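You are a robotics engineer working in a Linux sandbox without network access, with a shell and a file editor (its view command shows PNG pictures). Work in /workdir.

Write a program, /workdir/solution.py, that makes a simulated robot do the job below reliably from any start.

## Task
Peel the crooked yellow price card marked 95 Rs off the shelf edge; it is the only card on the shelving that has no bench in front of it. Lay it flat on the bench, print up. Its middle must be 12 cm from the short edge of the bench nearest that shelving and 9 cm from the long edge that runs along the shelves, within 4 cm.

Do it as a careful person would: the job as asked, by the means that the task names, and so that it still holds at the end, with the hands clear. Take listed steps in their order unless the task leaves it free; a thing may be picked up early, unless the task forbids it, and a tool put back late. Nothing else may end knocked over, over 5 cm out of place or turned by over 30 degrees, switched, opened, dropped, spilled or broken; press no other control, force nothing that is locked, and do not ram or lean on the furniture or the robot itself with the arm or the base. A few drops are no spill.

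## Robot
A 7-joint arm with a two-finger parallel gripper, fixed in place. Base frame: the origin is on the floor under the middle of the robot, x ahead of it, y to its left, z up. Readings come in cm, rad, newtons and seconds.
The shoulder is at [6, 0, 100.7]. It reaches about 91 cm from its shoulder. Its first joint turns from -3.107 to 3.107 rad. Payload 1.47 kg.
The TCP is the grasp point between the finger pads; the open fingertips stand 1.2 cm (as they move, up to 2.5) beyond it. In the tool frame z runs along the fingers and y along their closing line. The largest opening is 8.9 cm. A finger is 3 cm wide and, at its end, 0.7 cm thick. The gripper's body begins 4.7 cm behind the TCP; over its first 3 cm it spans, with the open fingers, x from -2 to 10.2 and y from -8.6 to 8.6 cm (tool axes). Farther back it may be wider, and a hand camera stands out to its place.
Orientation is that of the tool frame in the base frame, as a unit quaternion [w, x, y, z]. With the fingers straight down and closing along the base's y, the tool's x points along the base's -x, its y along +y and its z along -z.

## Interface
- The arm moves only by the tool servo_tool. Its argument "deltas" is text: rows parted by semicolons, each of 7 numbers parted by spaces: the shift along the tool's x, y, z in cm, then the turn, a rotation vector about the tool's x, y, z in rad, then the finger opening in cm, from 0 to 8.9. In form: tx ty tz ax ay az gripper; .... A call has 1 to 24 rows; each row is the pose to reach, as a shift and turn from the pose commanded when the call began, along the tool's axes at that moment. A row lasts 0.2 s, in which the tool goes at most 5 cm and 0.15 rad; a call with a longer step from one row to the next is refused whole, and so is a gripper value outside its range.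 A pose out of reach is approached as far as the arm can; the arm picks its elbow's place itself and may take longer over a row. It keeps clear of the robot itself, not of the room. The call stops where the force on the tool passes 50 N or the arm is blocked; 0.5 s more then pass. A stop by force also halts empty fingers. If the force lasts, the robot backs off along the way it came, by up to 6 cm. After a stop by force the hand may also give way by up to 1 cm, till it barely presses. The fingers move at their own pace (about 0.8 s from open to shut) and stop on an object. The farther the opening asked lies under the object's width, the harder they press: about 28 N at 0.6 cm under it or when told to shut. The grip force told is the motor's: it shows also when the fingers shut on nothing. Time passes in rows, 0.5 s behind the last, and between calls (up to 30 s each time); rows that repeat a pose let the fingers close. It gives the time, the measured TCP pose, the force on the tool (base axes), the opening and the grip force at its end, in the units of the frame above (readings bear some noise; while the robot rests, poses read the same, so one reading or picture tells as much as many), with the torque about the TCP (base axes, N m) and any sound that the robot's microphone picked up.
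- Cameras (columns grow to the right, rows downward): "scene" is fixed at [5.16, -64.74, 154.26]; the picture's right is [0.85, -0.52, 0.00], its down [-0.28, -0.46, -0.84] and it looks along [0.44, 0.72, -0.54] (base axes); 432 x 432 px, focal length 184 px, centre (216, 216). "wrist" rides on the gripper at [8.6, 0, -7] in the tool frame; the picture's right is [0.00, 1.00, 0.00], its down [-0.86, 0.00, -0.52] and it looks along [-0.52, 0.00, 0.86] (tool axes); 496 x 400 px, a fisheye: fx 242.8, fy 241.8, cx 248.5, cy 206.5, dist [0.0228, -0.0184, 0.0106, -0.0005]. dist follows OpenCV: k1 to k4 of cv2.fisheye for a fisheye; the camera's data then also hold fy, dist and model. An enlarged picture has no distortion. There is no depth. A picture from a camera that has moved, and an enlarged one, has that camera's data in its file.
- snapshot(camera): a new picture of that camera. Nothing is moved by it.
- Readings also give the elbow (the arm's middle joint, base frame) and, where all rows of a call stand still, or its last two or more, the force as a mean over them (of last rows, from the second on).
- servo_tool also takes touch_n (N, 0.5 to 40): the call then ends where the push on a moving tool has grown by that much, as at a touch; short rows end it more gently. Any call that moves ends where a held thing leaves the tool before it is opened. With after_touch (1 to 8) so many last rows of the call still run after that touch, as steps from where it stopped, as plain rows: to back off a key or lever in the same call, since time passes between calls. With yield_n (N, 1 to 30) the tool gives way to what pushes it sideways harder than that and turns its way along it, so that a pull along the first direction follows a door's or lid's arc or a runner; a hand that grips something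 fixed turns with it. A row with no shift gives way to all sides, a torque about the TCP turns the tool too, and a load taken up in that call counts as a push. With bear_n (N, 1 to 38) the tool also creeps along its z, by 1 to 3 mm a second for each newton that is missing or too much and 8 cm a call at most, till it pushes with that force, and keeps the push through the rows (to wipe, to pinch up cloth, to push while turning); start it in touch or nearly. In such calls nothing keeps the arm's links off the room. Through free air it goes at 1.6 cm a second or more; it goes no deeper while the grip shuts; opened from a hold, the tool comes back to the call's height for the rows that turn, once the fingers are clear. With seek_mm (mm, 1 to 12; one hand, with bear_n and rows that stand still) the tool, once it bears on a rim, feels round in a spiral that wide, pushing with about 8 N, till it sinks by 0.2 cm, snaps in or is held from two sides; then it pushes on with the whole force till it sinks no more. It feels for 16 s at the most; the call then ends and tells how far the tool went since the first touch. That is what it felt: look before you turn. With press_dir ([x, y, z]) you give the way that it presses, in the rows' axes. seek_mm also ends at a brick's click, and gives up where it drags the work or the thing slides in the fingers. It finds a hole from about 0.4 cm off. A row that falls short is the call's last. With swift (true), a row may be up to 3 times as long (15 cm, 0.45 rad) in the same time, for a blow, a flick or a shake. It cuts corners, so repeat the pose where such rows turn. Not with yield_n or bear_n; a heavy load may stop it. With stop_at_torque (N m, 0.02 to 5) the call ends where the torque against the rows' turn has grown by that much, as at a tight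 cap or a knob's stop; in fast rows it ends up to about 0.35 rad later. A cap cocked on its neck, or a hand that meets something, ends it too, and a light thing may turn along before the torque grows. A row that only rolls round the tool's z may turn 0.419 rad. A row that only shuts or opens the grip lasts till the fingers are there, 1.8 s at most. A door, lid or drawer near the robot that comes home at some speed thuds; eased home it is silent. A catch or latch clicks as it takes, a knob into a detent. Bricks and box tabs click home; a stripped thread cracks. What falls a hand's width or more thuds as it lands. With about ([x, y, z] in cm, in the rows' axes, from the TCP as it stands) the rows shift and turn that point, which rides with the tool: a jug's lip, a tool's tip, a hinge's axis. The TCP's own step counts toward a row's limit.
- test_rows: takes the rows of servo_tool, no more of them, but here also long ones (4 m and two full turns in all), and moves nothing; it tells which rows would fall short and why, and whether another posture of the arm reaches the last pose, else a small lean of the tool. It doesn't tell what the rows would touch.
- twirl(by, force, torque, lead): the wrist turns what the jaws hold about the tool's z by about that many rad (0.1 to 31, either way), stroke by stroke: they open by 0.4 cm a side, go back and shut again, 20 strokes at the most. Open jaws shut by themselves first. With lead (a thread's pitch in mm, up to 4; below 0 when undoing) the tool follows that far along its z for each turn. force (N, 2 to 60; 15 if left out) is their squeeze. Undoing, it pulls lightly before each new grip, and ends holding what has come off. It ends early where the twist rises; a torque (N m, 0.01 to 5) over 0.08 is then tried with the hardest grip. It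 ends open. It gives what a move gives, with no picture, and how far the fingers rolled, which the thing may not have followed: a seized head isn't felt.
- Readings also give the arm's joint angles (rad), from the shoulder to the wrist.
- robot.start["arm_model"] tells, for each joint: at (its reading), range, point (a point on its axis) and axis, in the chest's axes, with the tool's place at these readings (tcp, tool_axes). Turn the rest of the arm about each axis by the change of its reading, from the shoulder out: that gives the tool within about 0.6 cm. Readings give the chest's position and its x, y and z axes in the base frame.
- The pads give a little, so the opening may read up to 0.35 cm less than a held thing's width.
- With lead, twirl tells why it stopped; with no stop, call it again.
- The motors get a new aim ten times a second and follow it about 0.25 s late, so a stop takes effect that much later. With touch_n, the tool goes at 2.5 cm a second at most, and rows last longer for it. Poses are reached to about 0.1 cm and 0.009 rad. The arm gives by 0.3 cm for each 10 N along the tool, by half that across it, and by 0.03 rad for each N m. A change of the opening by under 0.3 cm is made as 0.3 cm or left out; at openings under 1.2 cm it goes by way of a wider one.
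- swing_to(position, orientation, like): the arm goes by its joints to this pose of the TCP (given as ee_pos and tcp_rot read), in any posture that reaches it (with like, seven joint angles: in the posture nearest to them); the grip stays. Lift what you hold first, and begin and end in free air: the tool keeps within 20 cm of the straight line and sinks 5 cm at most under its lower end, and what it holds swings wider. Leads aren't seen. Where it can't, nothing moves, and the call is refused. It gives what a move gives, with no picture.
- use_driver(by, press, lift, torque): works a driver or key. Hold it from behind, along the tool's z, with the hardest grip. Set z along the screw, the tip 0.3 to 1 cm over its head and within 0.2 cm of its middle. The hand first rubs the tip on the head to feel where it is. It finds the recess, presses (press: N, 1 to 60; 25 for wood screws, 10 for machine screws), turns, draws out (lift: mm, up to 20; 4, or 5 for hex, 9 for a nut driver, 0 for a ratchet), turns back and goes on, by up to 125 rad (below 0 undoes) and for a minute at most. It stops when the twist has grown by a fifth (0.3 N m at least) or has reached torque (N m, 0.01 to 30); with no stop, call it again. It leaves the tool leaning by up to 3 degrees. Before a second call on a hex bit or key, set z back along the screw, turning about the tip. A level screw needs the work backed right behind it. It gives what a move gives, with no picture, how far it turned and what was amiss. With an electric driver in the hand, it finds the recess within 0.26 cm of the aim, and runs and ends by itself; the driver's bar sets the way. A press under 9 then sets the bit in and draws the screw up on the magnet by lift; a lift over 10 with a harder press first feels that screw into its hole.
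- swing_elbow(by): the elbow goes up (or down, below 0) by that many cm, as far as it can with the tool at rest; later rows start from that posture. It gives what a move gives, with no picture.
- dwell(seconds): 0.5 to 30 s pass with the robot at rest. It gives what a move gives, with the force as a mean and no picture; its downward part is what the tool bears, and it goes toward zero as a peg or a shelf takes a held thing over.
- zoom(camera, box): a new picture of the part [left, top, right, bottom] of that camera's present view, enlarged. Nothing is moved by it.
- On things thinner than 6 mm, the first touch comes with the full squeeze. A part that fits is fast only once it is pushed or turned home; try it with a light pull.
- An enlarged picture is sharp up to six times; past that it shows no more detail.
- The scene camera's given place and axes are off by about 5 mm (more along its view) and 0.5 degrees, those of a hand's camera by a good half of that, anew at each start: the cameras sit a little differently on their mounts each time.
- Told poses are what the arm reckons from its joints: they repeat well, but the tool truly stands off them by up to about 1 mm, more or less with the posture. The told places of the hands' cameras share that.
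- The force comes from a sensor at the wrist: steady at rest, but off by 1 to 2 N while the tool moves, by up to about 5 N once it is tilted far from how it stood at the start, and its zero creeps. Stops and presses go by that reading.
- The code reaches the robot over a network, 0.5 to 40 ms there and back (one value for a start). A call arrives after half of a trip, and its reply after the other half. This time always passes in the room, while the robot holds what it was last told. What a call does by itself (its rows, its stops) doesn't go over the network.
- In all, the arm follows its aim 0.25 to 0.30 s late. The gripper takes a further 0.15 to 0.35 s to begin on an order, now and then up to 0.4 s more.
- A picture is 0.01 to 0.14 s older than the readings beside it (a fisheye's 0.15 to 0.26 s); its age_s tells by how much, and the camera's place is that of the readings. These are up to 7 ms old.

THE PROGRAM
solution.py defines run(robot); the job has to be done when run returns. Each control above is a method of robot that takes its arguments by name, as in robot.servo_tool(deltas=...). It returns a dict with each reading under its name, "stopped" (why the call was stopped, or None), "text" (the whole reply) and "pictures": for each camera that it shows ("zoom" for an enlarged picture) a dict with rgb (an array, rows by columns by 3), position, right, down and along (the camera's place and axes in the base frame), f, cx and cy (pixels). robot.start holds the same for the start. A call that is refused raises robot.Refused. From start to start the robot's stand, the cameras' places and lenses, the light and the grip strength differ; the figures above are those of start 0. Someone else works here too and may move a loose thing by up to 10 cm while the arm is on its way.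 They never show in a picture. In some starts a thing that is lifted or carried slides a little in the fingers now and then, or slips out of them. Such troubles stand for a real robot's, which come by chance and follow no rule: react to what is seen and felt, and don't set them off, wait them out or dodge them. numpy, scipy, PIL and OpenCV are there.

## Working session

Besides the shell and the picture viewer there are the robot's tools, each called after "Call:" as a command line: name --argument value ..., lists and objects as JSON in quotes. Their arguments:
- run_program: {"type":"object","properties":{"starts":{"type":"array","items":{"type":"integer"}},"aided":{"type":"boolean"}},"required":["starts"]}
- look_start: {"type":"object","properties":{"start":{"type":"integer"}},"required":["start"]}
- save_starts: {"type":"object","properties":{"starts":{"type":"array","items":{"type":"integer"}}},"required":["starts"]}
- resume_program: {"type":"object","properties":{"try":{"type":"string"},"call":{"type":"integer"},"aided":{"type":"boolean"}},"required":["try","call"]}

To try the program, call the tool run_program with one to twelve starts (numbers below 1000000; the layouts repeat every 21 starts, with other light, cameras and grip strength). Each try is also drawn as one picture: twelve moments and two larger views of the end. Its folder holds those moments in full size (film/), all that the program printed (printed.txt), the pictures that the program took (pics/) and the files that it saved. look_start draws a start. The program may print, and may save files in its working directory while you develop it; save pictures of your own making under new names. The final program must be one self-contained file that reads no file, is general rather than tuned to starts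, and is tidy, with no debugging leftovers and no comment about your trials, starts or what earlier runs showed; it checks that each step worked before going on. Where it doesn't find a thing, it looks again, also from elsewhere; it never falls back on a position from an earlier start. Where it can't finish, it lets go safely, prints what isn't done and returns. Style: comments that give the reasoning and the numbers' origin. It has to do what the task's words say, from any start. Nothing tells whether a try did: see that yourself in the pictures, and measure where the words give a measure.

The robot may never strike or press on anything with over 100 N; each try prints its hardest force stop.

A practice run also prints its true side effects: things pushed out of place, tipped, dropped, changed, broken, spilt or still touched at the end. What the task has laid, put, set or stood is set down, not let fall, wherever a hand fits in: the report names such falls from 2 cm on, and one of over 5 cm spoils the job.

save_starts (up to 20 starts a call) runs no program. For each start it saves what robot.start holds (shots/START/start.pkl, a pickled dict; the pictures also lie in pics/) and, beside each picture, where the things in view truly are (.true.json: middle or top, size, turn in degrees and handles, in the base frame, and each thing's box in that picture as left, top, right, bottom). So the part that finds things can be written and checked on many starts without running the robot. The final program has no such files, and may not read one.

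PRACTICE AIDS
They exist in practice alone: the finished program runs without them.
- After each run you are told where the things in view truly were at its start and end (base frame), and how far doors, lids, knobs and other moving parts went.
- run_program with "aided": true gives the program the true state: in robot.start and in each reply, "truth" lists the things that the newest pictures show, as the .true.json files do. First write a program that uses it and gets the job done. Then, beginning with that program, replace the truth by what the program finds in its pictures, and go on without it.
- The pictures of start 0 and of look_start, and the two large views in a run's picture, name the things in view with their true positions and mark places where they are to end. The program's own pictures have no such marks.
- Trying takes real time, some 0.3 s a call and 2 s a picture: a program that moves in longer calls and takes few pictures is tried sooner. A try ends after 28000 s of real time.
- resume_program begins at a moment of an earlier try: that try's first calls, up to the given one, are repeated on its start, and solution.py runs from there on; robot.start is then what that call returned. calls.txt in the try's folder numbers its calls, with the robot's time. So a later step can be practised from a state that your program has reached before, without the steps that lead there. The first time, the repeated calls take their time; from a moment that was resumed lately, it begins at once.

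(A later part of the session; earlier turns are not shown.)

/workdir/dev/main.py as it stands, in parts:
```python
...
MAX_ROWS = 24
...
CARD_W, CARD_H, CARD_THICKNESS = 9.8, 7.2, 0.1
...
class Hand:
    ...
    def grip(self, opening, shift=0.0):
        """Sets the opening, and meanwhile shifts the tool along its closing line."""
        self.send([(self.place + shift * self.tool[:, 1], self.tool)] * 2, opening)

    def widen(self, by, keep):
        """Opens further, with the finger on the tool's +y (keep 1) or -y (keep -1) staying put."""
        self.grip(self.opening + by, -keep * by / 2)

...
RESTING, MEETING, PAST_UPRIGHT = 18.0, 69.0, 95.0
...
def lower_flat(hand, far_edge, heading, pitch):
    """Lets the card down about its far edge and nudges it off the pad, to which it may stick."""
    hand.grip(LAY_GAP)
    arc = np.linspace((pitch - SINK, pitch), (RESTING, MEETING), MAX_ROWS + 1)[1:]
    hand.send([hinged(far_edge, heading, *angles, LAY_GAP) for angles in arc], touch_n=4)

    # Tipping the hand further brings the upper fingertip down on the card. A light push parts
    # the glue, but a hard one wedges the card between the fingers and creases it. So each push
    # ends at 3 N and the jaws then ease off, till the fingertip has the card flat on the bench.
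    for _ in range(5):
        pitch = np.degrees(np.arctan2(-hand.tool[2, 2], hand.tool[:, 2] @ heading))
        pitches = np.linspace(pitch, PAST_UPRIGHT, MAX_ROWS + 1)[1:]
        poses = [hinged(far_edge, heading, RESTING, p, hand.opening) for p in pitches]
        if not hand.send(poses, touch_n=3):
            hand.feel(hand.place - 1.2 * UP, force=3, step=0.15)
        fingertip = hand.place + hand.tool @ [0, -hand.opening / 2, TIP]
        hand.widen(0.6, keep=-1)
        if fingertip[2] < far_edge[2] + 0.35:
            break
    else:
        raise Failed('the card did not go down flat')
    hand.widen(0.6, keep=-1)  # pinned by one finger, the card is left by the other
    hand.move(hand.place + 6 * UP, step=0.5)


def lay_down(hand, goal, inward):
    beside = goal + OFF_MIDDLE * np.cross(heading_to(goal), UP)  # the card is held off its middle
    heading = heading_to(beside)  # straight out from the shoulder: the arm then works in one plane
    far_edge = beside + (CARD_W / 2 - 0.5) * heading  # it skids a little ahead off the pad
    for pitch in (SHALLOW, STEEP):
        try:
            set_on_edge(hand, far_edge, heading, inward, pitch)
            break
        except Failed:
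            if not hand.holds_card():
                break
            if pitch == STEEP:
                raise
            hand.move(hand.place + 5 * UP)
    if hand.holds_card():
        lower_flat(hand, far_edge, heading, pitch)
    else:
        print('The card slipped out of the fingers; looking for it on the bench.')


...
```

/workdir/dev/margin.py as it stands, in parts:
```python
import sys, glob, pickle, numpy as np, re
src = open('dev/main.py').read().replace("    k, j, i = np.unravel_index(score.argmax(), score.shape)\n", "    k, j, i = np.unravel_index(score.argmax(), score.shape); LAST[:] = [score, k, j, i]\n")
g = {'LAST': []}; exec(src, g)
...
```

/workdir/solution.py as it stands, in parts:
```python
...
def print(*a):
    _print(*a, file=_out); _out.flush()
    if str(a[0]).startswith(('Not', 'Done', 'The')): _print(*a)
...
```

```bash
cd /workdir; python3 - <<'EOF'
s=open('dev/main.py').read()
s=s.replace("""        pitch = np.degrees(np.arctan2(-hand.tool[2, 2], hand.tool[:, 2] @ heading))
        pitches = np.linspace(pitch, PAST_UPRIGHT, MAX_ROWS + 1)[1:]""","""        reached = np.degrees(np.arctan2(-hand.tool[2, 2], hand.tool[:, 2] @ heading))
        pitches = np.linspace(reached, PAST_UPRIGHT, MAX_ROWS + 1)[1:]""")
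# only the upper finger is ever kept in place now
s=s.replace('''    def widen(self, by, keep):
        """Opens further, with the finger on the tool's +y (keep 1) or -y (keep -1) staying put."""
        self.grip(self.opening + by, -keep * by / 2)''','''    def widen(self, by):
        """Opens further, with the finger on the tool's -y side staying where it is."""
        self.grip(self.opening + by, by / 2)''')
s=s.replace("hand.widen(0.6, keep=-1)","hand.widen(0.6)")
s=s.replace("""    far_edge = beside + (CARD_W / 2 - 0.5) * heading  # it skids a little ahead off the pad
""","""    far_edge = beside + (CARD_W / 2 - 0.5) * heading  # leaving the pad pushes it a little ahead
""")
open('dev/main.py','w').write(s)
EOF
cp dev/main.py solution.py; python3 -m pyflakes solution.py 2>&1 | head; awk 'length>100' solution.py; grep -n 'widen\|open(' solution.py; md5sum solution.py
```

```text
python3.13: No module named pyflakes
249:    def widen(self, by):
628:        hand.widen(0.6)
633:    hand.widen(0.6)  # pinned by one finger, the card is left by the other
f2785326e04074615d35488970683001  solution.py
```

Call:
run_program --starts '[4201,4202,4203,4204,4205,4206,4207,4208,4209,4210,4211,4212]'

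```text
start 4201: the program ran to its end; ended at 107 s after 73 calls; force stops 0; side effects: none; picture: runs/044_start4201/film.png
truly, at the start (base frame, cm): price card middle [64.1, 34.8, 125.3], turned -45.0 degrees; pricing bench top top [104.7, -43.8, 80.0], turned -45.0 degrees; spray bottle trigger middle [45.8, -8.7, 102.5], turned to -0.0 degrees (shut 0.0, open 20.0); spray bottle middle [49.1, -10.2, 93.5], turned -25.0 degrees; sponge middle [60.1, -20.5, 81.6]; stock card middle [75.7, -34.6, 80.0], turned -45.0 degrees
truly, at the end (base frame, cm): price card middle [74.7, 8.2, 80.0], turned 6.0 degrees; spray bottle middle [49.1, -10.2, 93.5], turned -25.0 degrees; hand wash pouch middle [97.8, 14.0, 103.1], turned -43.0 degrees; sponge middle [60.1, -20.5, 81.6]; price card middle [88.6, -17.5, 84.4], turned -45.0 degrees; blank price card middle [92.1, -13.9, 84.4], turned -45.0 degrees; price card middle [85.0, -21.0, 84.4], turned -45.0 degrees; price card middle [95.8, 3.2, 125.5], turned -45.0 degrees; price card middle [100.4, -1.4, 86.8], turned -45.0 degrees; card block middle [88.4, -17.6, 81.3], turned -45.0 degrees
truly, parts that move: spray bottle trigger turns from 0 (shut) to 20 (open) degrees: -0 at the start, -0 to -0 on the way, -0 at the end
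Done: the card lies flat and print up, 0.3 cm from its place.

start 4202: the program ran to its end; ended at 97 s after 69 calls; force stops 0; side effects: none; picture: runs/044_start4202/film.png
truly, at the start (base frame, cm): price card middle [60.6, 31.3, 125.3], turned -45.0 degrees; pricing bench top top [101.1, -47.4, 80.0], turned -45.0 degrees; nozzle cap middle [59.1, 47.9, 110.8], turned -35.0 degrees; toilet cleaner bottle middle [60.3, 47.1, 100.0], turned -35.0 degrees; bath cleaner bottle middle [37.3, 67.4, 100.0], turned -48.0 degrees; toilet cleaner bottle middle [48.9, 56.4, 138.8], turned -42.0 degrees; bath cleaner bottle middle [48.5, 72.3, 100.0], turned -37.0 degrees; toilet cleaner bottle middle [62.8, 41.2, 138.8], turned -39.0 degrees; toilet cleaner bottle middle [38.0, 68.1, 138.8], turned -49.0 degrees; bleach bottle middle [59.3, 61.0, 140.8], turned -15.0 degrees
truly, at the end (base frame, cm): price card middle [70.8, 5.0, 80.0], turned 3.0 degrees; pricing bench top top [101.1, -47.4, 80.0], turned -45.0 degrees; spray bottle middle [45.6, -13.8, 93.5], turned -25.0 degrees; hand wash pouch middle [94.3, 10.4, 103.1], turned -43.0 degrees; sponge middle [56.6, -24.0, 81.6]; price card middle [85.0, -21.0, 84.4], turned -45.0 degrees; blank price card middle [88.6, -17.5, 84.4], turned -45.0 degrees; price card middle [81.5, -24.6, 84.4], turned -45.0 degrees; price card middle [92.2, -0.4, 125.5], turned -45.0 degrees; price card middle [96.8, -5.0, 86.8], turned -45.0 degrees; card block middle [84.9, -21.2, 81.3], turned -45.0 degrees
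truly, parts that move: spray bottle trigger turns from 0 (shut) to 20 (open) degrees: -0 at the start, -0 to -0 on the way, -0 at the end
Done: the card lies flat and print up, 0.3 cm from its place.

start 4203: the program ran to its end; ended at 95 s after 68 calls; force stops 0; side effects: none; picture: runs/044_start4203/film.png
truly, at the start (base frame, cm): price card middle [57.0, 27.8, 125.3], turned -45.0 degrees; pricing bench top top [97.6, -50.9, 80.0], turned -45.0 degrees; spray bottle trigger middle [38.8, -15.8, 102.5], turned to -0.0 degrees (shut 0.0, open 20.0); spray bottle middle [42.1, -17.3, 93.5], turned -25.0 degrees; sponge middle [53.0, -27.6, 81.6]
truly, at the end (base frame, cm): price card middle [67.9, 0.9, 80.0], turned 0.0 degrees; spray bottle trigger middle [38.8, -15.8, 102.5], turned to -0.0 degrees (shut 0.0, open 20.0); spray bottle middle [42.1, -17.3, 93.5], turned -25.0 degrees; hand wash pouch middle [90.7, 6.9, 103.1], turned -43.0 degrees; sponge middle [53.0, -27.6, 81.6]; price card middle [81.5, -24.5, 84.4], turned -45.0 degrees; blank price card middle [85.0, -21.0, 84.4], turned -45.0 degrees; price card middle [78.0, -28.1, 84.4], turned -45.0 degrees; price card middle [88.7, -3.9, 125.5], turned -45.0 degrees; price card middle [93.3, -8.5, 86.8], turned -45.0 degrees; card block middle [81.3, -24.7, 81.3], turned -45.0 degrees; toilet cleaner bottle middle [56.7, 43.6, 100.0], turned -35.0 degrees
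truly, parts that move: spray bottle trigger turns from 0 (shut) to 20 (open) degrees: -0 at the start, -0 to -0 on the way, -0 at the end
Done: the card lies flat and print up, 0.6 cm from its place.

start 4204: the program ran to its end; ended at 102 s after 69 calls; force stops 0; side effects: none; picture: runs/044_start4204/film.png
truly, at the start (base frame, cm): price card middle [64.1, 34.8, 125.3], turned -45.0 degrees; pricing bench top top [104.7, -43.8, 80.0], turned -45.0 degrees; nozzle cap middle [62.6, 51.5, 110.8], turned -35.0 degrees; toilet cleaner bottle middle [63.8, 50.7, 100.0], turned -35.0 degrees; toilet cleaner bottle middle [66.3, 44.8, 138.8], turned -39.0 degrees; spray bottle trigger middle [45.8, -8.7, 102.5], turned to -0.0 degrees (shut 0.0, open 20.0); toilet cleaner bottle middle [52.4, 60.0, 138.8], turned -42.0 degrees; toilet cleaner bottle middle [76.6, 36.1, 138.8], turned -37.0 degrees; bath cleaner bottle middle [40.8, 71.0, 100.0], turned -48.0 degrees
truly, at the end (base frame, cm): price card middle [74.8, 7.8, 80.0], turned 5.0 degrees; spray bottle middle [49.1, -10.2, 93.5], turned -25.0 degrees; hand wash pouch middle [97.8, 14.0, 103.1], turned -43.0 degrees; sponge middle [60.1, -20.5, 81.6]; price card middle [88.6, -17.5, 84.4], turned -45.0 degrees; blank price card middle [92.1, -13.9, 84.4], turned -45.0 degrees; price card middle [85.0, -21.0, 84.4], turned -45.0 degrees; price card middle [95.8, 3.2, 125.5], turned -45.0 degrees; price card middle [100.4, -1.4, 86.8], turned -45.0 degrees; card block middle [88.4, -17.6, 81.3], turned -45.0 degrees
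truly, parts that move: spray bottle trigger turns from 0 (shut) to 20 (open) degrees: -0 at the start, -0 to -0 on the way, -0 at the end
Done: the card lies flat and print up, 0.1 cm from its place.

start 4205: the program ran to its end; ended at 105 s after 74 calls; force stops 0; side effects: none; picture: runs/044_start4205/film.png
truly, at the start (base frame, cm): price card middle [60.5, 31.3, 125.3], turned -45.0 degrees; pricing bench top top [101.1, -47.3, 80.0], turned -45.0 degrees; spray bottle trigger middle [42.3, -12.2, 102.5], turned to -0.0 degrees (shut 0.0, open 20.0); spray bottle middle [45.6, -13.8, 93.5], turned -25.0 degrees; sponge middle [56.6, -24.0, 81.6]; stock card middle [72.1, -38.2, 80.0], turned -45.0 degrees; price card middle [81.5, -24.5, 84.4], turned -45.0 degrees
truly, at the end (base frame, cm): price card middle [70.8, 4.7, 80.0], turned 3.0 degrees; pricing bench top top [101.1, -47.3, 80.0], turned -45.0 degrees; spray bottle trigger middle [42.3, -12.2, 102.5], turned to -0.0 degrees (shut 0.0, open 20.0); spray bottle middle [45.6, -13.8, 93.5], turned -25.0 degrees; hand wash pouch middle [94.3, 10.4, 103.1], turned -43.0 degrees; sponge middle [56.6, -24.0, 81.6]; price card middle [85.0, -21.0, 84.4], turned -45.0 degrees; blank price card middle [88.6, -17.5, 84.4], turned -45.0 degrees; price card middle [81.5, -24.5, 84.4], turned -45.0 degrees; price card middle [96.8, -5.0, 86.8], turned -45.0 degrees; card block middle [84.9, -21.2, 81.3], turned -45.0 degrees
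truly, parts that move: spray bottle trigger turns from 0 (shut) to 20 (open) degrees: -0 at the start, -0 to -0 on the way, -0 at the end
Done: the card lies flat and print up, 0.3 cm from its place.

start 4206: the program ran to its end; ended at 99 s after 70 calls; force stops 0; side effects: none; picture: runs/044_start4206/film.png
truly, at the start (base frame, cm): price card middle [57.0, 27.8, 125.3], turned -45.0 degrees; pricing bench top top [97.6, -50.9, 80.0], turned -45.0 degrees; nozzle cap middle [55.6, 44.4, 110.8], turned -35.0 degrees; toilet cleaner bottle middle [56.7, 43.6, 100.0], turned -35.0 degrees; bath cleaner bottle middle [33.7, 63.9, 100.0], turned -48.0 degrees; nozzle cap middle [32.8, 64.9, 110.8], turned -48.0 degrees; bath cleaner bottle middle [45.0, 68.8, 100.0], turned -37.0 degrees; toilet cleaner bottle middle [59.3, 37.7, 138.8], turned -39.0 degrees; toilet cleaner bottle middle [45.4, 52.9, 138.8], turned -42.0 degrees; toilet cleaner bottle middle [69.5, 29.0, 138.8], turned -37.0 degrees; bleach bottle middle [55.7, 57.4, 140.8], turned -15.0 degrees
truly, at the end (base frame, cm): price card middle [68.0, 1.7, 80.0], turned 1.0 degrees; spray bottle trigger middle [38.8, -15.8, 102.5], turned to -0.0 degrees (shut 0.0, open 20.0); spray bottle middle [42.1, -17.3, 93.5], turned -25.0 degrees; hand wash pouch middle [90.7, 6.9, 103.1], turned -43.0 degrees; sponge middle [53.0, -27.6, 81.6]; price card middle [81.5, -24.6, 84.4], turned -45.0 degrees; blank price card middle [85.0, -21.0, 84.4], turned -45.0 degrees; price card middle [78.0, -28.1, 84.4], turned -45.0 degrees; price card middle [88.7, -3.9, 125.5], turned -45.0 degrees; price card middle [93.3, -8.5, 86.8], turned -45.0 degrees; card block middle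 [81.3, -24.7, 81.3], turned -45.0 degrees; toilet cleaner bottle middle [56.7, 43.6, 100.0], turned -35.0 degrees
truly, parts that move: spray bottle trigger turns from 0 (shut) to 20 (open) degrees: -0 at the start, -0 to -0 on the way, -0 at the end
Done: the card lies flat and print up, 0.3 cm from its place.

start 4207: the program ran to its end; ended at 101 s after 68 calls; force stops 0; side effects: none; picture: runs/044_start4207/film.png
truly, at the start (base frame, cm): price card middle [64.1, 34.8, 125.3], turned -45.0 degrees; pricing bench top top [104.7, -43.8, 80.0], turned -45.0 degrees; toilet cleaner bottle middle [63.8, 50.7, 100.0], turned -35.0 degrees; bath cleaner bottle middle [40.8, 70.9, 100.0], turned -48.0 degrees; bath cleaner bottle middle [52.1, 75.8, 100.0], turned -37.0 degrees; toilet cleaner bottle middle [52.4, 60.0, 138.8], turned -42.0 degrees; toilet cleaner bottle middle [66.4, 44.7, 138.8], turned -39.0 degrees
truly, at the end (base frame, cm): price card middle [73.9, 8.3, 80.0], turned 6.0 degrees; pricing bench top top [104.7, -43.8, 80.0], turned -45.0 degrees; spray bottle middle [49.1, -10.3, 93.5], turned -25.0 degrees; hand wash pouch middle [97.8, 13.9, 103.1], turned -43.0 degrees; sponge middle [60.1, -20.5, 81.6]; price card middle [88.6, -17.5, 84.4], turned -45.0 degrees; blank price card middle [92.1, -14.0, 84.4], turned -45.0 degrees; price card middle [85.0, -21.0, 84.4], turned -45.0 degrees; price card middle [95.8, 3.1, 125.5], turned -45.0 degrees; price card middle [100.4, -1.5, 86.8], turned -45.0 degrees; card block middle [88.4, -17.7, 81.3], turned -45.0 degrees
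truly, parts that move: spray bottle trigger turns from 0 (shut) to 20 (open) degrees: -0 at the start, -0 to -0 on the way, -0 at the end
Done: the card lies flat and print up, 0.6 cm from its place.

start 4208: the program ran to its end; ended at 100 s after 69 calls; force stops 0; side effects: none; picture: runs/044_start4208/film.png
truly, at the start (base frame, cm): price card middle [60.5, 31.3, 125.3], turned -45.0 degrees; pricing bench top top [101.1, -47.3, 80.0], turned -45.0 degrees; spray bottle trigger middle [42.3, -12.2, 102.5], turned to -0.0 degrees (shut 0.0, open 20.0); nozzle cap middle [59.1, 48.0, 110.8], turned -35.0 degrees; toilet cleaner bottle middle [60.3, 47.2, 100.0], turned -35.0 degrees; spray bottle middle [45.6, -13.8, 93.5], turned -25.0 degrees; toilet cleaner bottle middle [62.8, 41.2, 138.8], turned -39.0 degrees
truly, at the end (base frame, cm): price card middle [70.6, 4.8, 80.0], turned 3.0 degrees; spray bottle middle [45.6, -13.8, 93.5], turned -25.0 degrees; hand wash pouch middle [94.3, 10.4, 103.1], turned -43.0 degrees; sponge middle [56.6, -24.0, 81.6]; price card middle [85.0, -21.0, 84.4], turned -45.0 degrees; blank price card middle [88.6, -17.5, 84.4], turned -45.0 degrees; price card middle [81.5, -24.5, 84.4], turned -45.0 degrees; price card middle [96.8, -5.0, 86.8], turned -45.0 degrees; card block middle [84.9, -21.2, 81.3], turned -45.0 degrees
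truly, parts that move: spray bottle trigger turns from 0 (shut) to 20 (open) degrees: -0 at the start, -0 to -0 on the way, -0 at the end
Done: the card lies flat and print up, 0.1 cm from its place.

start 4209: the program ran to its end; ended at 100 s after 69 calls; force stops 0; side effects: none; picture: runs/044_start4209/film.png
truly, at the start (base frame, cm): price card middle [57.0, 27.8, 125.3], turned -45.0 degrees; pricing bench top top [97.6, -50.9, 80.0], turned -45.0 degrees; nozzle cap middle [55.5, 44.4, 110.8], turned -35.0 degrees; toilet cleaner bottle middle [56.7, 43.6, 100.0], turned -35.0 degrees; toilet cleaner bottle middle [59.3, 37.7, 138.8], turned -39.0 degrees; toilet cleaner bottle middle [45.4, 52.9, 138.8], turned -42.0 degrees; bath cleaner bottle middle [33.7, 63.9, 100.0], turned -48.0 degrees; toilet cleaner bottle middle [69.5, 29.0, 138.8], turned -37.0 degrees; bath cleaner bottle middle [45.0, 68.8, 100.0], turned -37.0 degrees
truly, at the end (base frame, cm): price card middle [67.4, 0.6, 80.0], turned -3.0 degrees; spray bottle middle [42.1, -17.3, 93.5], turned -25.0 degrees; hand wash pouch middle [90.7, 6.9, 103.1], turned -43.0 degrees; sponge middle [53.0, -27.6, 81.6]; price card middle [81.5, -24.5, 84.4], turned -45.0 degrees; blank price card middle [85.0, -21.0, 84.4], turned -45.0 degrees; price card middle [78.0, -28.1, 84.4], turned -45.0 degrees; price card middle [88.7, -3.9, 125.5], turned -45.0 degrees; price card middle [93.3, -8.5, 86.8], turned -45.0 degrees; card block middle [81.3, -24.7, 81.3], turned -45.0 degrees
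truly, parts that move: spray bottle trigger turns from 0 (shut) to 20 (open) degrees: -0 at the start, -0 to -0 on the way, -0 at the end
Done: the card lies flat and print up, 0.7 cm from its place.

start 4210: the program ran to its end; ended at 93 s after 66 calls; force stops 0; side effects: none; picture: runs/044_start4210/film.png
truly, at the start (base frame, cm): price card middle [64.1, 34.8, 125.3], turned -45.0 degrees; toilet cleaner bottle middle [63.8, 50.7, 100.0], turned -35.0 degrees; nozzle cap middle [62.6, 51.5, 110.8], turned -35.0 degrees; bath cleaner bottle middle [40.8, 71.0, 100.0], turned -48.0 degrees; nozzle cap middle [39.8, 72.0, 110.8], turned -48.0 degrees
truly, at the end (base frame, cm): price card middle [75.0, 8.7, 80.0], turned 8.0 degrees; spray bottle trigger middle [45.8, -8.7, 102.5], turned to -0.0 degrees (shut 0.0, open 20.0); spray bottle middle [49.1, -10.2, 93.5], turned -25.0 degrees; hand wash pouch middle [97.8, 14.0, 103.1], turned -43.0 degrees; sponge middle [60.1, -20.5, 81.6]; price card middle [88.6, -17.5, 84.4], turned -45.0 degrees; blank price card middle [92.1, -13.9, 84.4], turned -45.0 degrees; price card middle [85.0, -21.0, 84.4], turned -45.0 degrees; price card middle [95.8, 3.2, 125.5], turned -45.0 degrees; price card middle [100.4, -1.4, 86.8], turned -45.0 degrees; card block middle [88.4, -17.6, 81.3], turned -45.0 degrees
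truly, parts that move: spray bottle trigger turns from 0 (shut) to 20 (open) degrees: -0 at the start, -0 to -0 on the way, -0 at the end
Done: the card lies flat and print up, 1.3 cm from its place.

start 4211: the program ran to its end; ended at 100 s after 70 calls; force stops 0; side effects: none; picture: runs/044_start4211/film.png
truly, at the start (base frame, cm): price card middle [60.5, 31.3, 125.3], turned -45.0 degrees; pricing bench top top [101.1, -47.3, 80.0], turned -45.0 degrees; spray bottle trigger middle [42.3, -12.2, 102.5], turned to -0.0 degrees (shut 0.0, open 20.0); spray bottle middle [45.6, -13.8, 93.5], turned -25.0 degrees; sponge middle [56.6, -24.0, 81.6]; price card middle [85.0, -21.0, 84.4], turned -45.0 degrees; card block middle [84.9, -21.2, 81.3], turned -45.0 degrees; blank price card middle [88.6, -17.5, 84.4], turned -45.0 degrees
truly, at the end (base frame, cm): price card middle [70.3, 4.3, 80.0], turned 2.0 degrees; spray bottle middle [45.6, -13.8, 93.5], turned -25.0 degrees; hand wash pouch middle [94.3, 10.4, 103.1], turned -43.0 degrees; sponge middle [56.6, -24.0, 81.6]; price card middle [85.0, -21.0, 84.4], turned -45.0 degrees; blank price card middle [88.6, -17.5, 84.4], turned -45.0 degrees; price card middle [81.5, -24.5, 84.4], turned -45.0 degrees; price card middle [92.2, -0.4, 125.5], turned -45.0 degrees; price card middle [96.8, -5.0, 86.8], turned -45.0 degrees; card block middle [84.9, -21.2, 81.3], turned -45.0 degrees
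truly, parts that move: spray bottle trigger turns from 0 (shut) to 20 (open) degrees: -0 at the start, -0 to -0 on the way, -0 at the end
Done: the card lies flat and print up, 0.1 cm from its place.

start 4212: the program ran to its end; ended at 97 s after 69 calls; force stops 0; side effects: none; picture: runs/044_start4212/film.png
truly, at the start (base frame, cm): price card middle [57.0, 27.8, 125.3], turned -45.0 degrees; pricing bench top top [97.6, -50.9, 80.0], turned -45.0 degrees; spray bottle trigger middle [38.8, -15.8, 102.5], turned to -0.0 degrees (shut 0.0, open 20.0); spray bottle middle [42.1, -17.3, 93.5], turned -25.0 degrees; sponge middle [53.0, -27.6, 81.6]; toilet cleaner bottle middle [56.7, 43.6, 100.0], turned -35.0 degrees; nozzle cap middle [55.5, 44.4, 110.8], turned -35.0 degrees; hand wash pouch middle [90.7, 6.9, 103.1], turned -43.0 degrees
truly, at the end (base frame, cm): price card middle [67.2, 1.2, 80.0], turned 1.0 degrees; spray bottle trigger middle [38.8, -15.8, 102.5], turned to -0.0 degrees (shut 0.0, open 20.0); spray bottle middle [42.1, -17.3, 93.5], turned -25.0 degrees; hand wash pouch middle [90.7, 6.9, 103.1], turned -43.0 degrees; sponge middle [53.0, -27.6, 81.6]; price card middle [81.5, -24.5, 84.4], turned -45.0 degrees; blank price card middle [85.0, -21.0, 84.4], turned -45.0 degrees; price card middle [78.0, -28.1, 84.4], turned -45.0 degrees; price card middle [88.7, -3.9, 125.5], turned -45.0 degrees; price card middle [93.3, -8.5, 86.8], turned -45.0 degrees; card block middle [81.3, -24.7, 81.3], turned -45.0 degrees; toilet cleaner bottle middle [56.7, 43.6, 100.0], turned -35.0 degrees
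truly, parts that move: spray bottle trigger turns from 0 (shut) to 20 (open) degrees: -0 at the start, -0 to -0 on the way, -0 at the end
Done: the card lies flat and print up, 0.1 cm from its place.
```

```bash
cd /workdir; cat > dev/endm.py <<'EOF'
import sys,glob
from PIL import Image, ImageDraw
ds=sorted(glob.glob('runs/%s_start*'%sys.argv[1]))
M=Image.new('RGB',(4*300,((len(ds)+3)//4)*300))
for i,d in enumerate(ds):
    f=sorted(glob.glob(d+'/pics/*zoom*.png'))[-1]
    im=Image.open(f).convert('RGB').rotate(180).resize((300,300)); ImageDraw.Draw(im).text((4,4),d[9:],fill='white')
    M.paste(im,(i%4*300,i//4*300))
M.save('dev/m.png')
EOF
python3 dev/endm.py 044
```

```text
(no output)
```

View /workdir/dev/m.png

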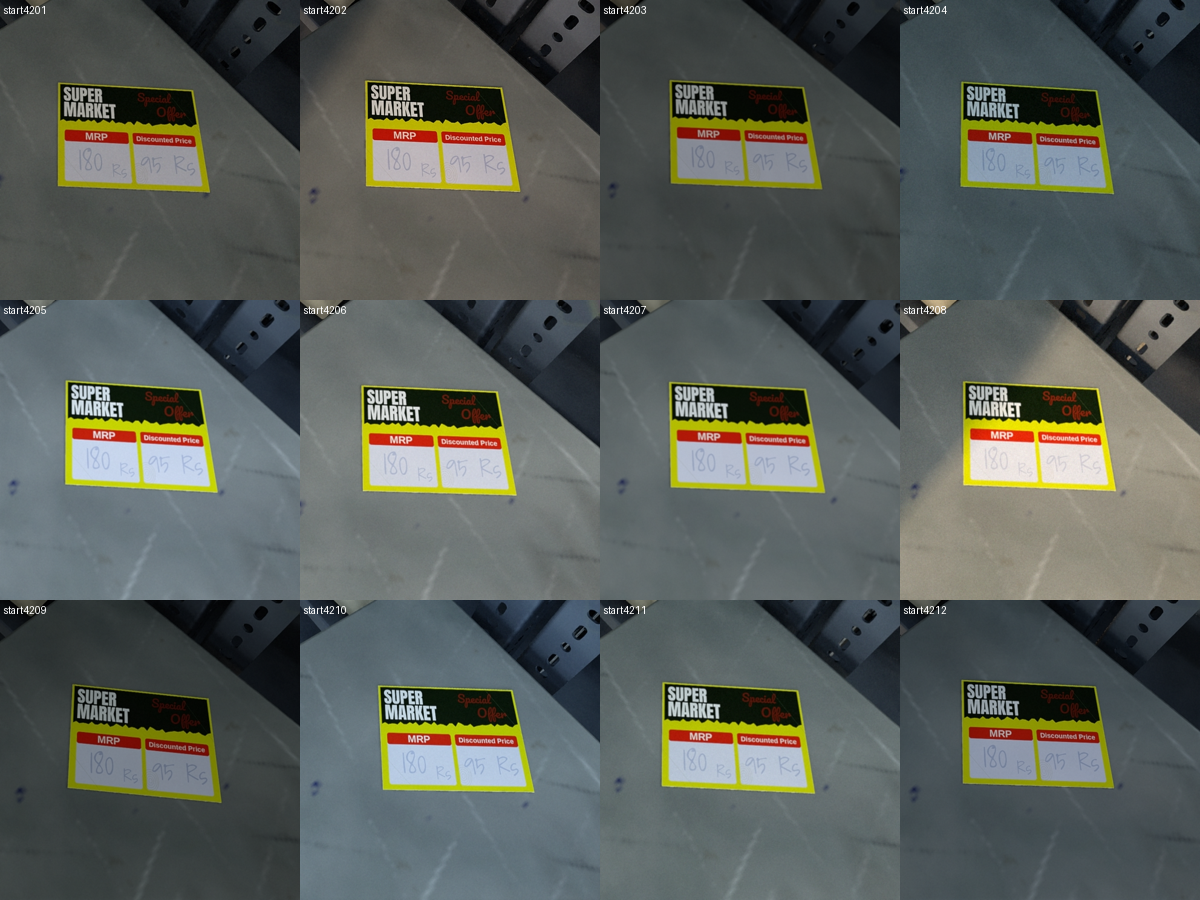

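Call:
run_program --starts '[630000,630013,630014,630015,630016,630017,630018,630019,52502,52506,917710,88213]'

```text
start 630000: the program ran to its end; ended at 103 s after 74 calls; force stops 0; side effects: none; picture: runs/045_start630000/film.png
truly, at the start (base frame, cm): price card middle [57.0, 27.8, 125.3], turned -45.0 degrees; pricing bench top top [97.6, -50.9, 80.0], turned -45.0 degrees; spray bottle trigger middle [38.8, -15.8, 102.5], turned to -0.0 degrees (shut 0.0, open 20.0); spray bottle middle [42.1, -17.3, 93.5], turned -25.0 degrees; sponge middle [53.0, -27.6, 81.6]; stock card middle [68.6, -41.7, 80.0], turned -45.0 degrees; price card middle [78.0, -28.1, 84.4], turned -45.0 degrees; price card middle [81.5, -24.6, 84.4], turned -45.0 degrees; card block middle [81.3, -24.7, 81.3], turned -45.0 degrees; blank price card middle [85.0, -21.0, 84.4], turned -45.0 degrees
truly, at the end (base frame, cm): price card middle [68.2, 1.9, 80.0], turned 1.0 degrees; spray bottle trigger middle [38.8, -15.8, 102.5], turned to -0.0 degrees (shut 0.0, open 20.0); spray bottle middle [42.1, -17.3, 93.5], turned -25.0 degrees; hand wash pouch middle [90.7, 6.9, 103.1], turned -43.0 degrees; sponge middle [53.0, -27.6, 81.6]; price card middle [81.5, -24.6, 84.4], turned -45.0 degrees; blank price card middle [85.0, -21.0, 84.4], turned -45.0 degrees; price card middle [88.7, -3.9, 125.5], turned -45.0 degrees; price card middle [93.3, -8.5, 86.8], turned -45.0 degrees; price card middle [78.0, -28.1, 84.4], turned -45.0 degrees; card block middle [81.3, -24.7, 81.3], turned -45.0 degrees; toilet cleaner bottle middle [56.7, 43.6, 100.0], turned -35.0 degrees
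truly, parts that move: spray bottle trigger turns from 0 (shut) to 20 (open) degrees: -0 at the start, -0 to -0 on the way, -0 at the end
Done: the card lies flat and print up, 0.6 cm from its place.

start 630013: the program ran to its end; ended at 96 s after 68 calls; force stops 0; side effects: none; picture: runs/045_start630013/film.png
truly, at the start (base frame, cm): price card middle [64.1, 34.8, 125.3], turned -45.0 degrees; spray bottle trigger middle [45.8, -8.7, 102.5], turned to -0.0 degrees (shut 0.0, open 20.0); spray bottle middle [49.1, -10.2, 93.5], turned -25.0 degrees
truly, at the end (base frame, cm): price card middle [74.2, 8.2, 80.0], turned 7.0 degrees; spray bottle trigger middle [45.8, -8.7, 102.5], turned to -0.0 degrees (shut 0.0, open 20.0); spray bottle middle [49.1, -10.2, 93.5], turned -25.0 degrees; hand wash pouch middle [97.8, 14.0, 103.1], turned -43.0 degrees; sponge middle [60.1, -20.5, 81.6]; price card middle [88.6, -17.5, 84.4], turned -45.0 degrees; blank price card middle [92.1, -13.9, 84.4], turned -45.0 degrees; price card middle [85.0, -21.0, 84.4], turned -45.0 degrees; price card middle [95.8, 3.2, 125.5], turned -45.0 degrees; price card middle [100.4, -1.4, 86.8], turned -45.0 degrees; card block middle [88.4, -17.6, 81.3], turned -45.0 degrees
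truly, parts that move: spray bottle trigger turns from 0 (shut) to 20 (open) degrees: -0 at the start, -0 to -0 on the way, -0 at the end
Done: the card lies flat and print up, 0.2 cm from its place.

start 630014: the program ran to its end; ended at 96 s after 69 calls; force stops 0; side effects: none; picture: runs/045_start630014/film.png
truly, at the start (base frame, cm): price card middle [60.5, 31.3, 125.3], turned -45.0 degrees; pricing bench top top [101.1, -47.3, 80.0], turned -45.0 degrees; nozzle cap middle [59.1, 48.0, 110.8], turned -35.0 degrees; toilet cleaner bottle middle [60.3, 47.2, 100.0], turned -35.0 degrees; toilet cleaner bottle middle [62.8, 41.2, 138.8], turned -39.0 degrees; spray bottle trigger middle [42.3, -12.2, 102.5], turned to -0.0 degrees (shut 0.0, open 20.0); toilet cleaner bottle middle [73.1, 32.5, 138.8], turned -37.0 degrees; toilet cleaner bottle middle [48.9, 56.4, 138.8], turned -42.0 degrees; spray bottle middle [45.6, -13.8, 93.5], turned -25.0 degrees
truly, at the end (base frame, cm): price card middle [70.5, 4.5, 80.0], turned 3.0 degrees; pricing bench top top [101.1, -47.3, 80.0], turned -45.0 degrees; spray bottle trigger middle [42.3, -12.2, 102.5], turned to -0.0 degrees (shut 0.0, open 20.0); spray bottle middle [45.6, -13.8, 93.5], turned -25.0 degrees; hand wash pouch middle [94.3, 10.4, 103.1], turned -43.0 degrees; sponge middle [56.6, -24.0, 81.6]; price card middle [85.0, -21.0, 84.4], turned -45.0 degrees; blank price card middle [88.6, -17.5, 84.4], turned -45.0 degrees; price card middle [81.5, -24.5, 84.4], turned -45.0 degrees; price card middle [96.8, -5.0, 86.8], turned -45.0 degrees; card block middle [84.9, -21.2, 81.3], turned -45.0 degrees
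truly, parts that move: spray bottle trigger turns from 0 (shut) to 20 (open) degrees: -0 at the start, -0 to -0 on the way, -0 at the end
Done: the card lies flat and print up, 0.1 cm from its place.

start 630015: the program ran to its end; ended at 96 s after 69 calls; force stops 0; side effects: none; picture: runs/045_start630015/film.png
truly, at the start (base frame, cm): price card middle [57.0, 27.8, 125.3], turned -45.0 degrees; pricing bench top top [97.6, -50.9, 80.0], turned -45.0 degrees; toilet cleaner bottle middle [56.7, 43.6, 100.0], turned -35.0 degrees; bath cleaner bottle middle [33.7, 63.9, 100.0], turned -48.0 degrees; bath cleaner bottle middle [45.0, 68.8, 100.0], turned -37.0 degrees; toilet cleaner bottle middle [59.3, 37.7, 138.8], turned -39.0 degrees; toilet cleaner bottle middle [45.4, 52.9, 138.8], turned -42.0 degrees; toilet cleaner bottle middle [69.5, 29.0, 138.8], turned -37.0 degrees
truly, at the end (base frame, cm): price card middle [67.4, 0.8, 80.0], turned -1.0 degrees; pricing bench top top [97.6, -50.9, 80.0], turned -45.0 degrees; spray bottle middle [42.1, -17.3, 93.5], turned -25.0 degrees; hand wash pouch middle [90.7, 6.9, 103.1], turned -43.0 degrees; sponge middle [53.0, -27.6, 81.6]; price card middle [81.5, -24.5, 84.4], turned -45.0 degrees; blank price card middle [85.0, -21.0, 84.4], turned -45.0 degrees; price card middle [78.0, -28.1, 84.4], turned -45.0 degrees; price card middle [88.7, -3.9, 125.5], turned -45.0 degrees; price card middle [93.3, -8.5, 86.8], turned -45.0 degrees; card block middle [81.3, -24.7, 81.3], turned -45.0 degrees
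truly, parts that move: spray bottle trigger turns from 0 (shut) to 20 (open) degrees: -0 at the start, -0 to -0 on the way, -0 at the end
Done: the card lies flat and print up, 0.1 cm from its place.

start 630016: the program ran to its end; ended at 106 s after 74 calls; force stops 0; side effects: none; picture: runs/045_start630016/film.png
truly, at the start (base frame, cm): price card middle [64.1, 34.8, 125.3], turned -45.0 degrees; pricing bench top top [104.7, -43.8, 80.0], turned -45.0 degrees; spray bottle trigger middle [45.8, -8.7, 102.5], turned to -0.0 degrees (shut 0.0, open 20.0); spray bottle middle [49.1, -10.2, 93.5], turned -25.0 degrees; sponge middle [60.1, -20.5, 81.6]; stock card middle [75.7, -34.6, 80.0], turned -45.0 degrees
truly, at the end (base frame, cm): price card middle [73.3, 8.4, 80.0], turned 7.0 degrees; pricing bench top top [104.7, -43.8, 80.0], turned -45.0 degrees; spray bottle trigger middle [45.8, -8.7, 102.5], turned to -0.0 degrees (shut 0.0, open 20.0); spray bottle middle [49.1, -10.2, 93.5], turned -25.0 degrees; hand wash pouch middle [97.8, 14.0, 103.1], turned -43.0 degrees; sponge middle [60.1, -20.5, 81.6]; price card middle [88.6, -17.5, 84.4], turned -45.0 degrees; blank price card middle [92.1, -13.9, 84.4], turned -45.0 degrees; price card middle [85.0, -21.0, 84.4], turned -45.0 degrees; price card middle [95.8, 3.2, 125.5], turned -45.0 degrees; card block middle [88.4, -17.6, 81.3], turned -45.0 degrees; price card middle [100.4, -1.4, 86.8], turned -45.0 degrees
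truly, parts that move: spray bottle trigger turns from 0 (shut) to 20 (open) degrees: -0 at the start, -0 to -0 on the way, -0 at the end
Done: the card lies flat and print up, 0.3 cm from its place.

start 630017: the program ran to its end; ended at 95 s after 70 calls; force stops 0; side effects: none; picture: runs/045_start630017/film.png
truly, at the start (base frame, cm): price card middle [60.5, 31.3, 125.3], turned -45.0 degrees; pricing bench top top [101.1, -47.3, 80.0], turned -45.0 degrees; spray bottle trigger middle [42.3, -12.2, 102.5], turned to -0.0 degrees (shut 0.0, open 20.0); spray bottle middle [45.6, -13.8, 93.5], turned -25.0 degrees; sponge middle [56.6, -24.0, 81.6]
truly, at the end (base frame, cm): price card middle [70.4, 3.6, 80.0], turned 2.0 degrees; pricing bench top top [101.1, -47.3, 80.0], turned -45.0 degrees; spray bottle trigger middle [42.3, -12.2, 102.5], turned to -0.0 degrees (shut 0.0, open 20.0); spray bottle middle [45.6, -13.8, 93.5], turned -25.0 degrees; hand wash pouch middle [94.3, 10.4, 103.1], turned -43.0 degrees; sponge middle [56.6, -24.0, 81.6]; price card middle [85.0, -21.0, 84.4], turned -45.0 degrees; price card middle [81.5, -24.5, 84.4], turned -45.0 degrees; blank price card middle [88.6, -17.5, 84.4], turned -45.0 degrees; price card middle [92.2, -0.4, 125.5], turned -45.0 degrees; card block middle [84.9, -21.2, 81.3], turned -45.0 degrees; price card middle [96.8, -5.0, 86.8], turned -45.0 degrees
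truly, parts that move: spray bottle trigger turns from 0 (shut) to 20 (open) degrees: -0 at the start, -0 to -0 on the way, -0 at the end
Done: the card lies flat and print up, 0.2 cm from its place.

start 630018: the program ran to its end; ended at 102 s after 69 calls; force stops 0; side effects: none; picture: runs/045_start630018/film.png
truly, at the start (base frame, cm): price card middle [64.1, 34.8, 125.3], turned -45.0 degrees; pricing bench top top [104.7, -43.8, 80.0], turned -45.0 degrees; nozzle cap middle [62.6, 51.5, 110.8], turned -35.0 degrees; toilet cleaner bottle middle [63.8, 50.7, 100.0], turned -35.0 degrees; spray bottle trigger middle [45.8, -8.7, 102.5], turned to -0.0 degrees (shut 0.0, open 20.0); spray bottle middle [49.1, -10.2, 93.5], turned -25.0 degrees; toilet cleaner bottle middle [66.3, 44.8, 138.8], turned -39.0 degrees
truly, at the end (base frame, cm): price card middle [74.1, 7.8, 80.0], turned 6.0 degrees; spray bottle trigger middle [45.8, -8.7, 102.5], turned to -0.0 degrees (shut 0.0, open 20.0); spray bottle middle [49.1, -10.2, 93.5], turned -25.0 degrees; hand wash pouch middle [97.8, 14.0, 103.1], turned -43.0 degrees; sponge middle [60.1, -20.5, 81.6]; price card middle [88.6, -17.5, 84.4], turned -45.0 degrees; blank price card middle [92.1, -13.9, 84.4], turned -45.0 degrees; price card middle [85.0, -21.0, 84.4], turned -45.0 degrees; price card middle [95.8, 3.2, 125.5], turned -45.0 degrees; card block middle [88.4, -17.6, 81.3], turned -45.0 degrees; price card middle [100.4, -1.4, 86.8], turned -45.0 degrees
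truly, parts that move: spray bottle trigger turns from 0 (shut) to 20 (open) degrees: -0 at the start, -0 to -0 on the way, -0 at the end
Done: the card lies flat and print up, 0.5 cm from its place.

start 630019: the program ran to its end; ended at 96 s after 69 calls; force stops 0; side effects: none; picture: runs/045_start630019/film.png
truly, at the start (base frame, cm): price card middle [60.6, 31.3, 125.3], turned -45.0 degrees; pricing bench top top [101.1, -47.4, 80.0], turned -45.0 degrees; toilet cleaner bottle middle [60.3, 47.1, 100.0], turned -35.0 degrees; bath cleaner bottle middle [37.3, 67.4, 100.0], turned -48.0 degrees; bath cleaner bottle middle [48.5, 72.3, 100.0], turned -37.0 degrees; toilet cleaner bottle middle [48.9, 56.4, 138.8], turned -42.0 degrees; toilet cleaner bottle middle [62.8, 41.2, 138.8], turned -39.0 degrees
truly, at the end (base frame, cm): price card middle [71.5, 5.0, 80.0], turned 4.0 degrees; pricing bench top top [101.1, -47.4, 80.0], turned -45.0 degrees; spray bottle middle [45.6, -13.8, 93.5], turned -25.0 degrees; hand wash pouch middle [94.3, 10.4, 103.1], turned -43.0 degrees; sponge middle [56.6, -24.0, 81.6]; price card middle [85.0, -21.0, 84.4], turned -45.0 degrees; blank price card middle [88.6, -17.5, 84.4], turned -45.0 degrees; price card middle [81.5, -24.6, 84.4], turned -45.0 degrees; price card middle [92.2, -0.4, 125.5], turned -45.0 degrees; price card middle [96.8, -5.0, 86.8], turned -45.0 degrees; card block middle [84.9, -21.2, 81.3], turned -45.0 degrees
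truly, parts that move: spray bottle trigger turns from 0 (shut) to 20 (open) degrees: -0 at the start, -0 to -0 on the way, -0 at the end
Done: the card lies flat and print up, 0.2 cm from its place.

start 52502: the program ran to its end; ended at 95 s after 69 calls; force stops 0; side effects: none; picture: runs/045_start52502/film.png
truly, at the start (base frame, cm): price card middle [60.5, 31.3, 125.3], turned -45.0 degrees; pricing bench top top [101.1, -47.3, 80.0], turned -45.0 degrees; toilet cleaner bottle middle [60.3, 47.2, 100.0], turned -35.0 degrees; nozzle cap middle [59.1, 48.0, 110.8], turned -35.0 degrees; bath cleaner bottle middle [37.2, 67.4, 100.0], turned -48.0 degrees; spray bottle trigger middle [42.3, -12.2, 102.5], turned to -0.0 degrees (shut 0.0, open 20.0)
truly, at the end (base frame, cm): price card middle [71.0, 5.0, 80.0], turned 4.0 degrees; pricing bench top top [101.1, -47.3, 80.0], turned -45.0 degrees; spray bottle trigger middle [42.3, -12.2, 102.5], turned to -0.0 degrees (shut 0.0, open 20.0); spray bottle middle [45.6, -13.8, 93.5], turned -25.0 degrees; hand wash pouch middle [94.3, 10.4, 103.1], turned -43.0 degrees; sponge middle [56.6, -24.0, 81.6]; price card middle [85.0, -21.0, 84.4], turned -45.0 degrees; blank price card middle [88.6, -17.5, 84.4], turned -45.0 degrees; price card middle [81.5, -24.5, 84.4], turned -45.0 degrees; price card middle [92.2, -0.4, 125.5], turned -45.0 degrees; price card middle [96.8, -5.0, 86.8], turned -45.0 degrees; card block middle [84.9, -21.2, 81.3], turned -45.0 degrees
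truly, parts that move: spray bottle trigger turns from 0 (shut) to 20 (open) degrees: -0 at the start, -0 to -0 on the way, -0 at the end
Done: the card lies flat and print up, 0.1 cm from its place.

start 52506: the program ran to its end; ended at 104 s after 75 calls; force stops 0; side effects: none; picture: runs/045_start52506/film.png
truly, at the start (base frame, cm): price card middle [57.0, 27.8, 125.3], turned -45.0 degrees; pricing bench top top [97.6, -50.9, 80.0], turned -45.0 degrees; spray bottle trigger middle [38.8, -15.8, 102.5], turned to -0.0 degrees (shut 0.0, open 20.0); spray bottle middle [42.1, -17.3, 93.5], turned -25.0 degrees; sponge middle [53.0, -27.6, 81.6]
truly, at the end (base frame, cm): price card middle [67.2, 1.3, 80.0], turned 0.0 degrees; pricing bench top top [97.6, -50.9, 80.0], turned -45.0 degrees; spray bottle middle [42.1, -17.3, 93.5], turned -25.0 degrees; hand wash pouch middle [90.7, 6.9, 103.1], turned -43.0 degrees; sponge middle [53.0, -27.6, 81.6]; price card middle [81.5, -24.5, 84.4], turned -45.0 degrees; blank price card middle [85.0, -21.0, 84.4], turned -45.0 degrees; price card middle [78.0, -28.1, 84.4], turned -45.0 degrees; price card middle [93.3, -8.5, 86.8], turned -45.0 degrees; card block middle [81.3, -24.7, 81.3], turned -45.0 degrees; toilet cleaner bottle middle [56.7, 43.6, 100.0], turned -35.0 degrees
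truly, parts that move: spray bottle trigger turns from 0 (shut) to 20 (open) degrees: -0 at the start, -0 to -0 on the way, -0 at the end
Done: the card lies flat and print up, 0.1 cm from its place.

start 917710: the program ran to its end; ended at 89 s after 66 calls; force stops 0; side effects: none; picture: runs/045_start917710/film.png
truly, at the start (base frame, cm): price card middle [64.1, 34.8, 125.3], turned -45.0 degrees; pricing bench top top [104.7, -43.8, 80.0], turned -45.0 degrees; toilet cleaner bottle middle [63.8, 50.7, 100.0], turned -35.0 degrees; spray bottle trigger middle [45.8, -8.7, 102.5], turned to -0.0 degrees (shut 0.0, open 20.0); toilet cleaner bottle middle [52.4, 60.0, 138.8], turned -42.0 degrees; toilet cleaner bottle middle [66.3, 44.8, 138.8], turned -39.0 degrees; bath cleaner bottle middle [40.8, 71.0, 100.0], turned -48.0 degrees
truly, at the end (base frame, cm): price card middle [76.2, 7.2, 80.0], turned 4.0 degrees; pricing bench top top [104.7, -43.8, 80.0], turned -45.0 degrees; spray bottle middle [49.1, -10.2, 93.5], turned -25.0 degrees; hand wash pouch middle [97.8, 14.0, 103.1], turned -43.0 degrees; sponge middle [60.1, -20.5, 81.6]; price card middle [88.6, -17.5, 84.4], turned -45.0 degrees; blank price card middle [92.1, -13.9, 84.4], turned -45.0 degrees; price card middle [85.0, -21.0, 84.4], turned -45.0 degrees; price card middle [95.8, 3.2, 125.5], turned -45.0 degrees; price card middle [100.4, -1.4, 86.8], turned -45.0 degrees; card block middle [88.4, -17.6, 81.3], turned -45.0 degrees
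truly, parts that move: spray bottle trigger turns from 0 (shut) to 20 (open) degrees: -0 at the start, -0 to -0 on the way, -0 at the end
Done: the card lies flat and print up, 0.7 cm from its place.

start 88213: the program ran to its end; ended at 98 s after 68 calls; force stops 0; side effects: none; picture: runs/045_start88213/film.png
truly, at the start (base frame, cm): price card middle [64.1, 34.8, 125.3], turned -45.0 degrees; pricing bench top top [104.7, -43.8, 80.0], turned -45.0 degrees; nozzle cap middle [62.6, 51.5, 110.8], turned -35.0 degrees; toilet cleaner bottle middle [63.8, 50.7, 100.0], turned -35.0 degrees; spray bottle trigger middle [45.8, -8.7, 102.5], turned to -0.0 degrees (shut 0.0, open 20.0); toilet cleaner bottle middle [66.3, 44.8, 138.8], turned -39.0 degrees; bath cleaner bottle middle [40.8, 71.0, 100.0], turned -48.0 degrees
truly, at the end (base frame, cm): price card middle [74.6, 8.2, 80.0], turned 5.0 degrees; spray bottle trigger middle [45.8, -8.7, 102.5], turned to -0.0 degrees (shut 0.0, open 20.0); spray bottle middle [49.1, -10.2, 93.5], turned -25.0 degrees; hand wash pouch middle [97.8, 14.0, 103.1], turned -43.0 degrees; sponge middle [60.1, -20.5, 81.6]; price card middle [88.6, -17.5, 84.4], turned -45.0 degrees; blank price card middle [92.1, -13.9, 84.4], turned -45.0 degrees; price card middle [85.0, -21.0, 84.4], turned -45.0 degrees; price card middle [95.8, 3.2, 125.5], turned -45.0 degrees; price card middle [100.4, -1.4, 86.8], turned -45.0 degrees; card block middle [88.4, -17.6, 81.3], turned -45.0 degrees
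truly, parts that move: spray bottle trigger turns from 0 (shut) to 20 (open) degrees: -0 at the start, -0 to -0 on the way, -0 at the end
Done: the card lies flat and print up, 0.2 cm from its place.
```

```bash
cd /workdir; python3 dev/endm.py 045; ls; md5sum solution.py runs/044_start4201/solution.py runs/045_start88213/solution.py; grep -n -i 'truth\|pickle\|open(\|trial\|debug\|start [0-9]' solution.py; python3 - <<'EOF'
import numpy as np
G=np.array([[67.2,.7],[70.7,4.2],[74.2,7.8]])
E=np.array([[74.7,8.2],[70.8,5],[67.9,.9],[74.8,7.8],[70.8,4.7],[68,1.7],[73.9,8.3],[70.6,4.8],[67.4,.6],[75,8.7],[70.3,4.3],[67.2,1.2],[68.2,1.9],[74.2,8.2],[70.5,4.5],[67.4,.8],[73.3,8.4],[70.4,3.6],[74.1,7.8],[71.5,5],[71,5],[67.2,1.3],[76.2,7.2],[74.6,8.2]])
k=[2,1,0,2,1,0,2,1,0,2,1,0,0,2,1,0,2,1,2,1,1,0,2,2]
d=np.linalg.norm(E-G[k],axis=1); print(d.round(1), d.max(), np.median(d))
EOF
```

```text
dev
pics
runs
shots
solution.py
start0
f2785326e04074615d35488970683001  solution.py
f2785326e04074615d35488970683001  runs/044_start4201/solution.py
f2785326e04074615d35488970683001  runs/045_start88213/solution.py
[0.6 0.8 0.7 0.6 0.5 1.3 0.6 0.6 0.2 1.2 0.4 0.5 1.6 0.4 0.4 0.2 1.1 0.7
 0.1 1.1 0.9 0.6 2.1 0.6] 2.0880613017821097 0.6041381265149115
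```

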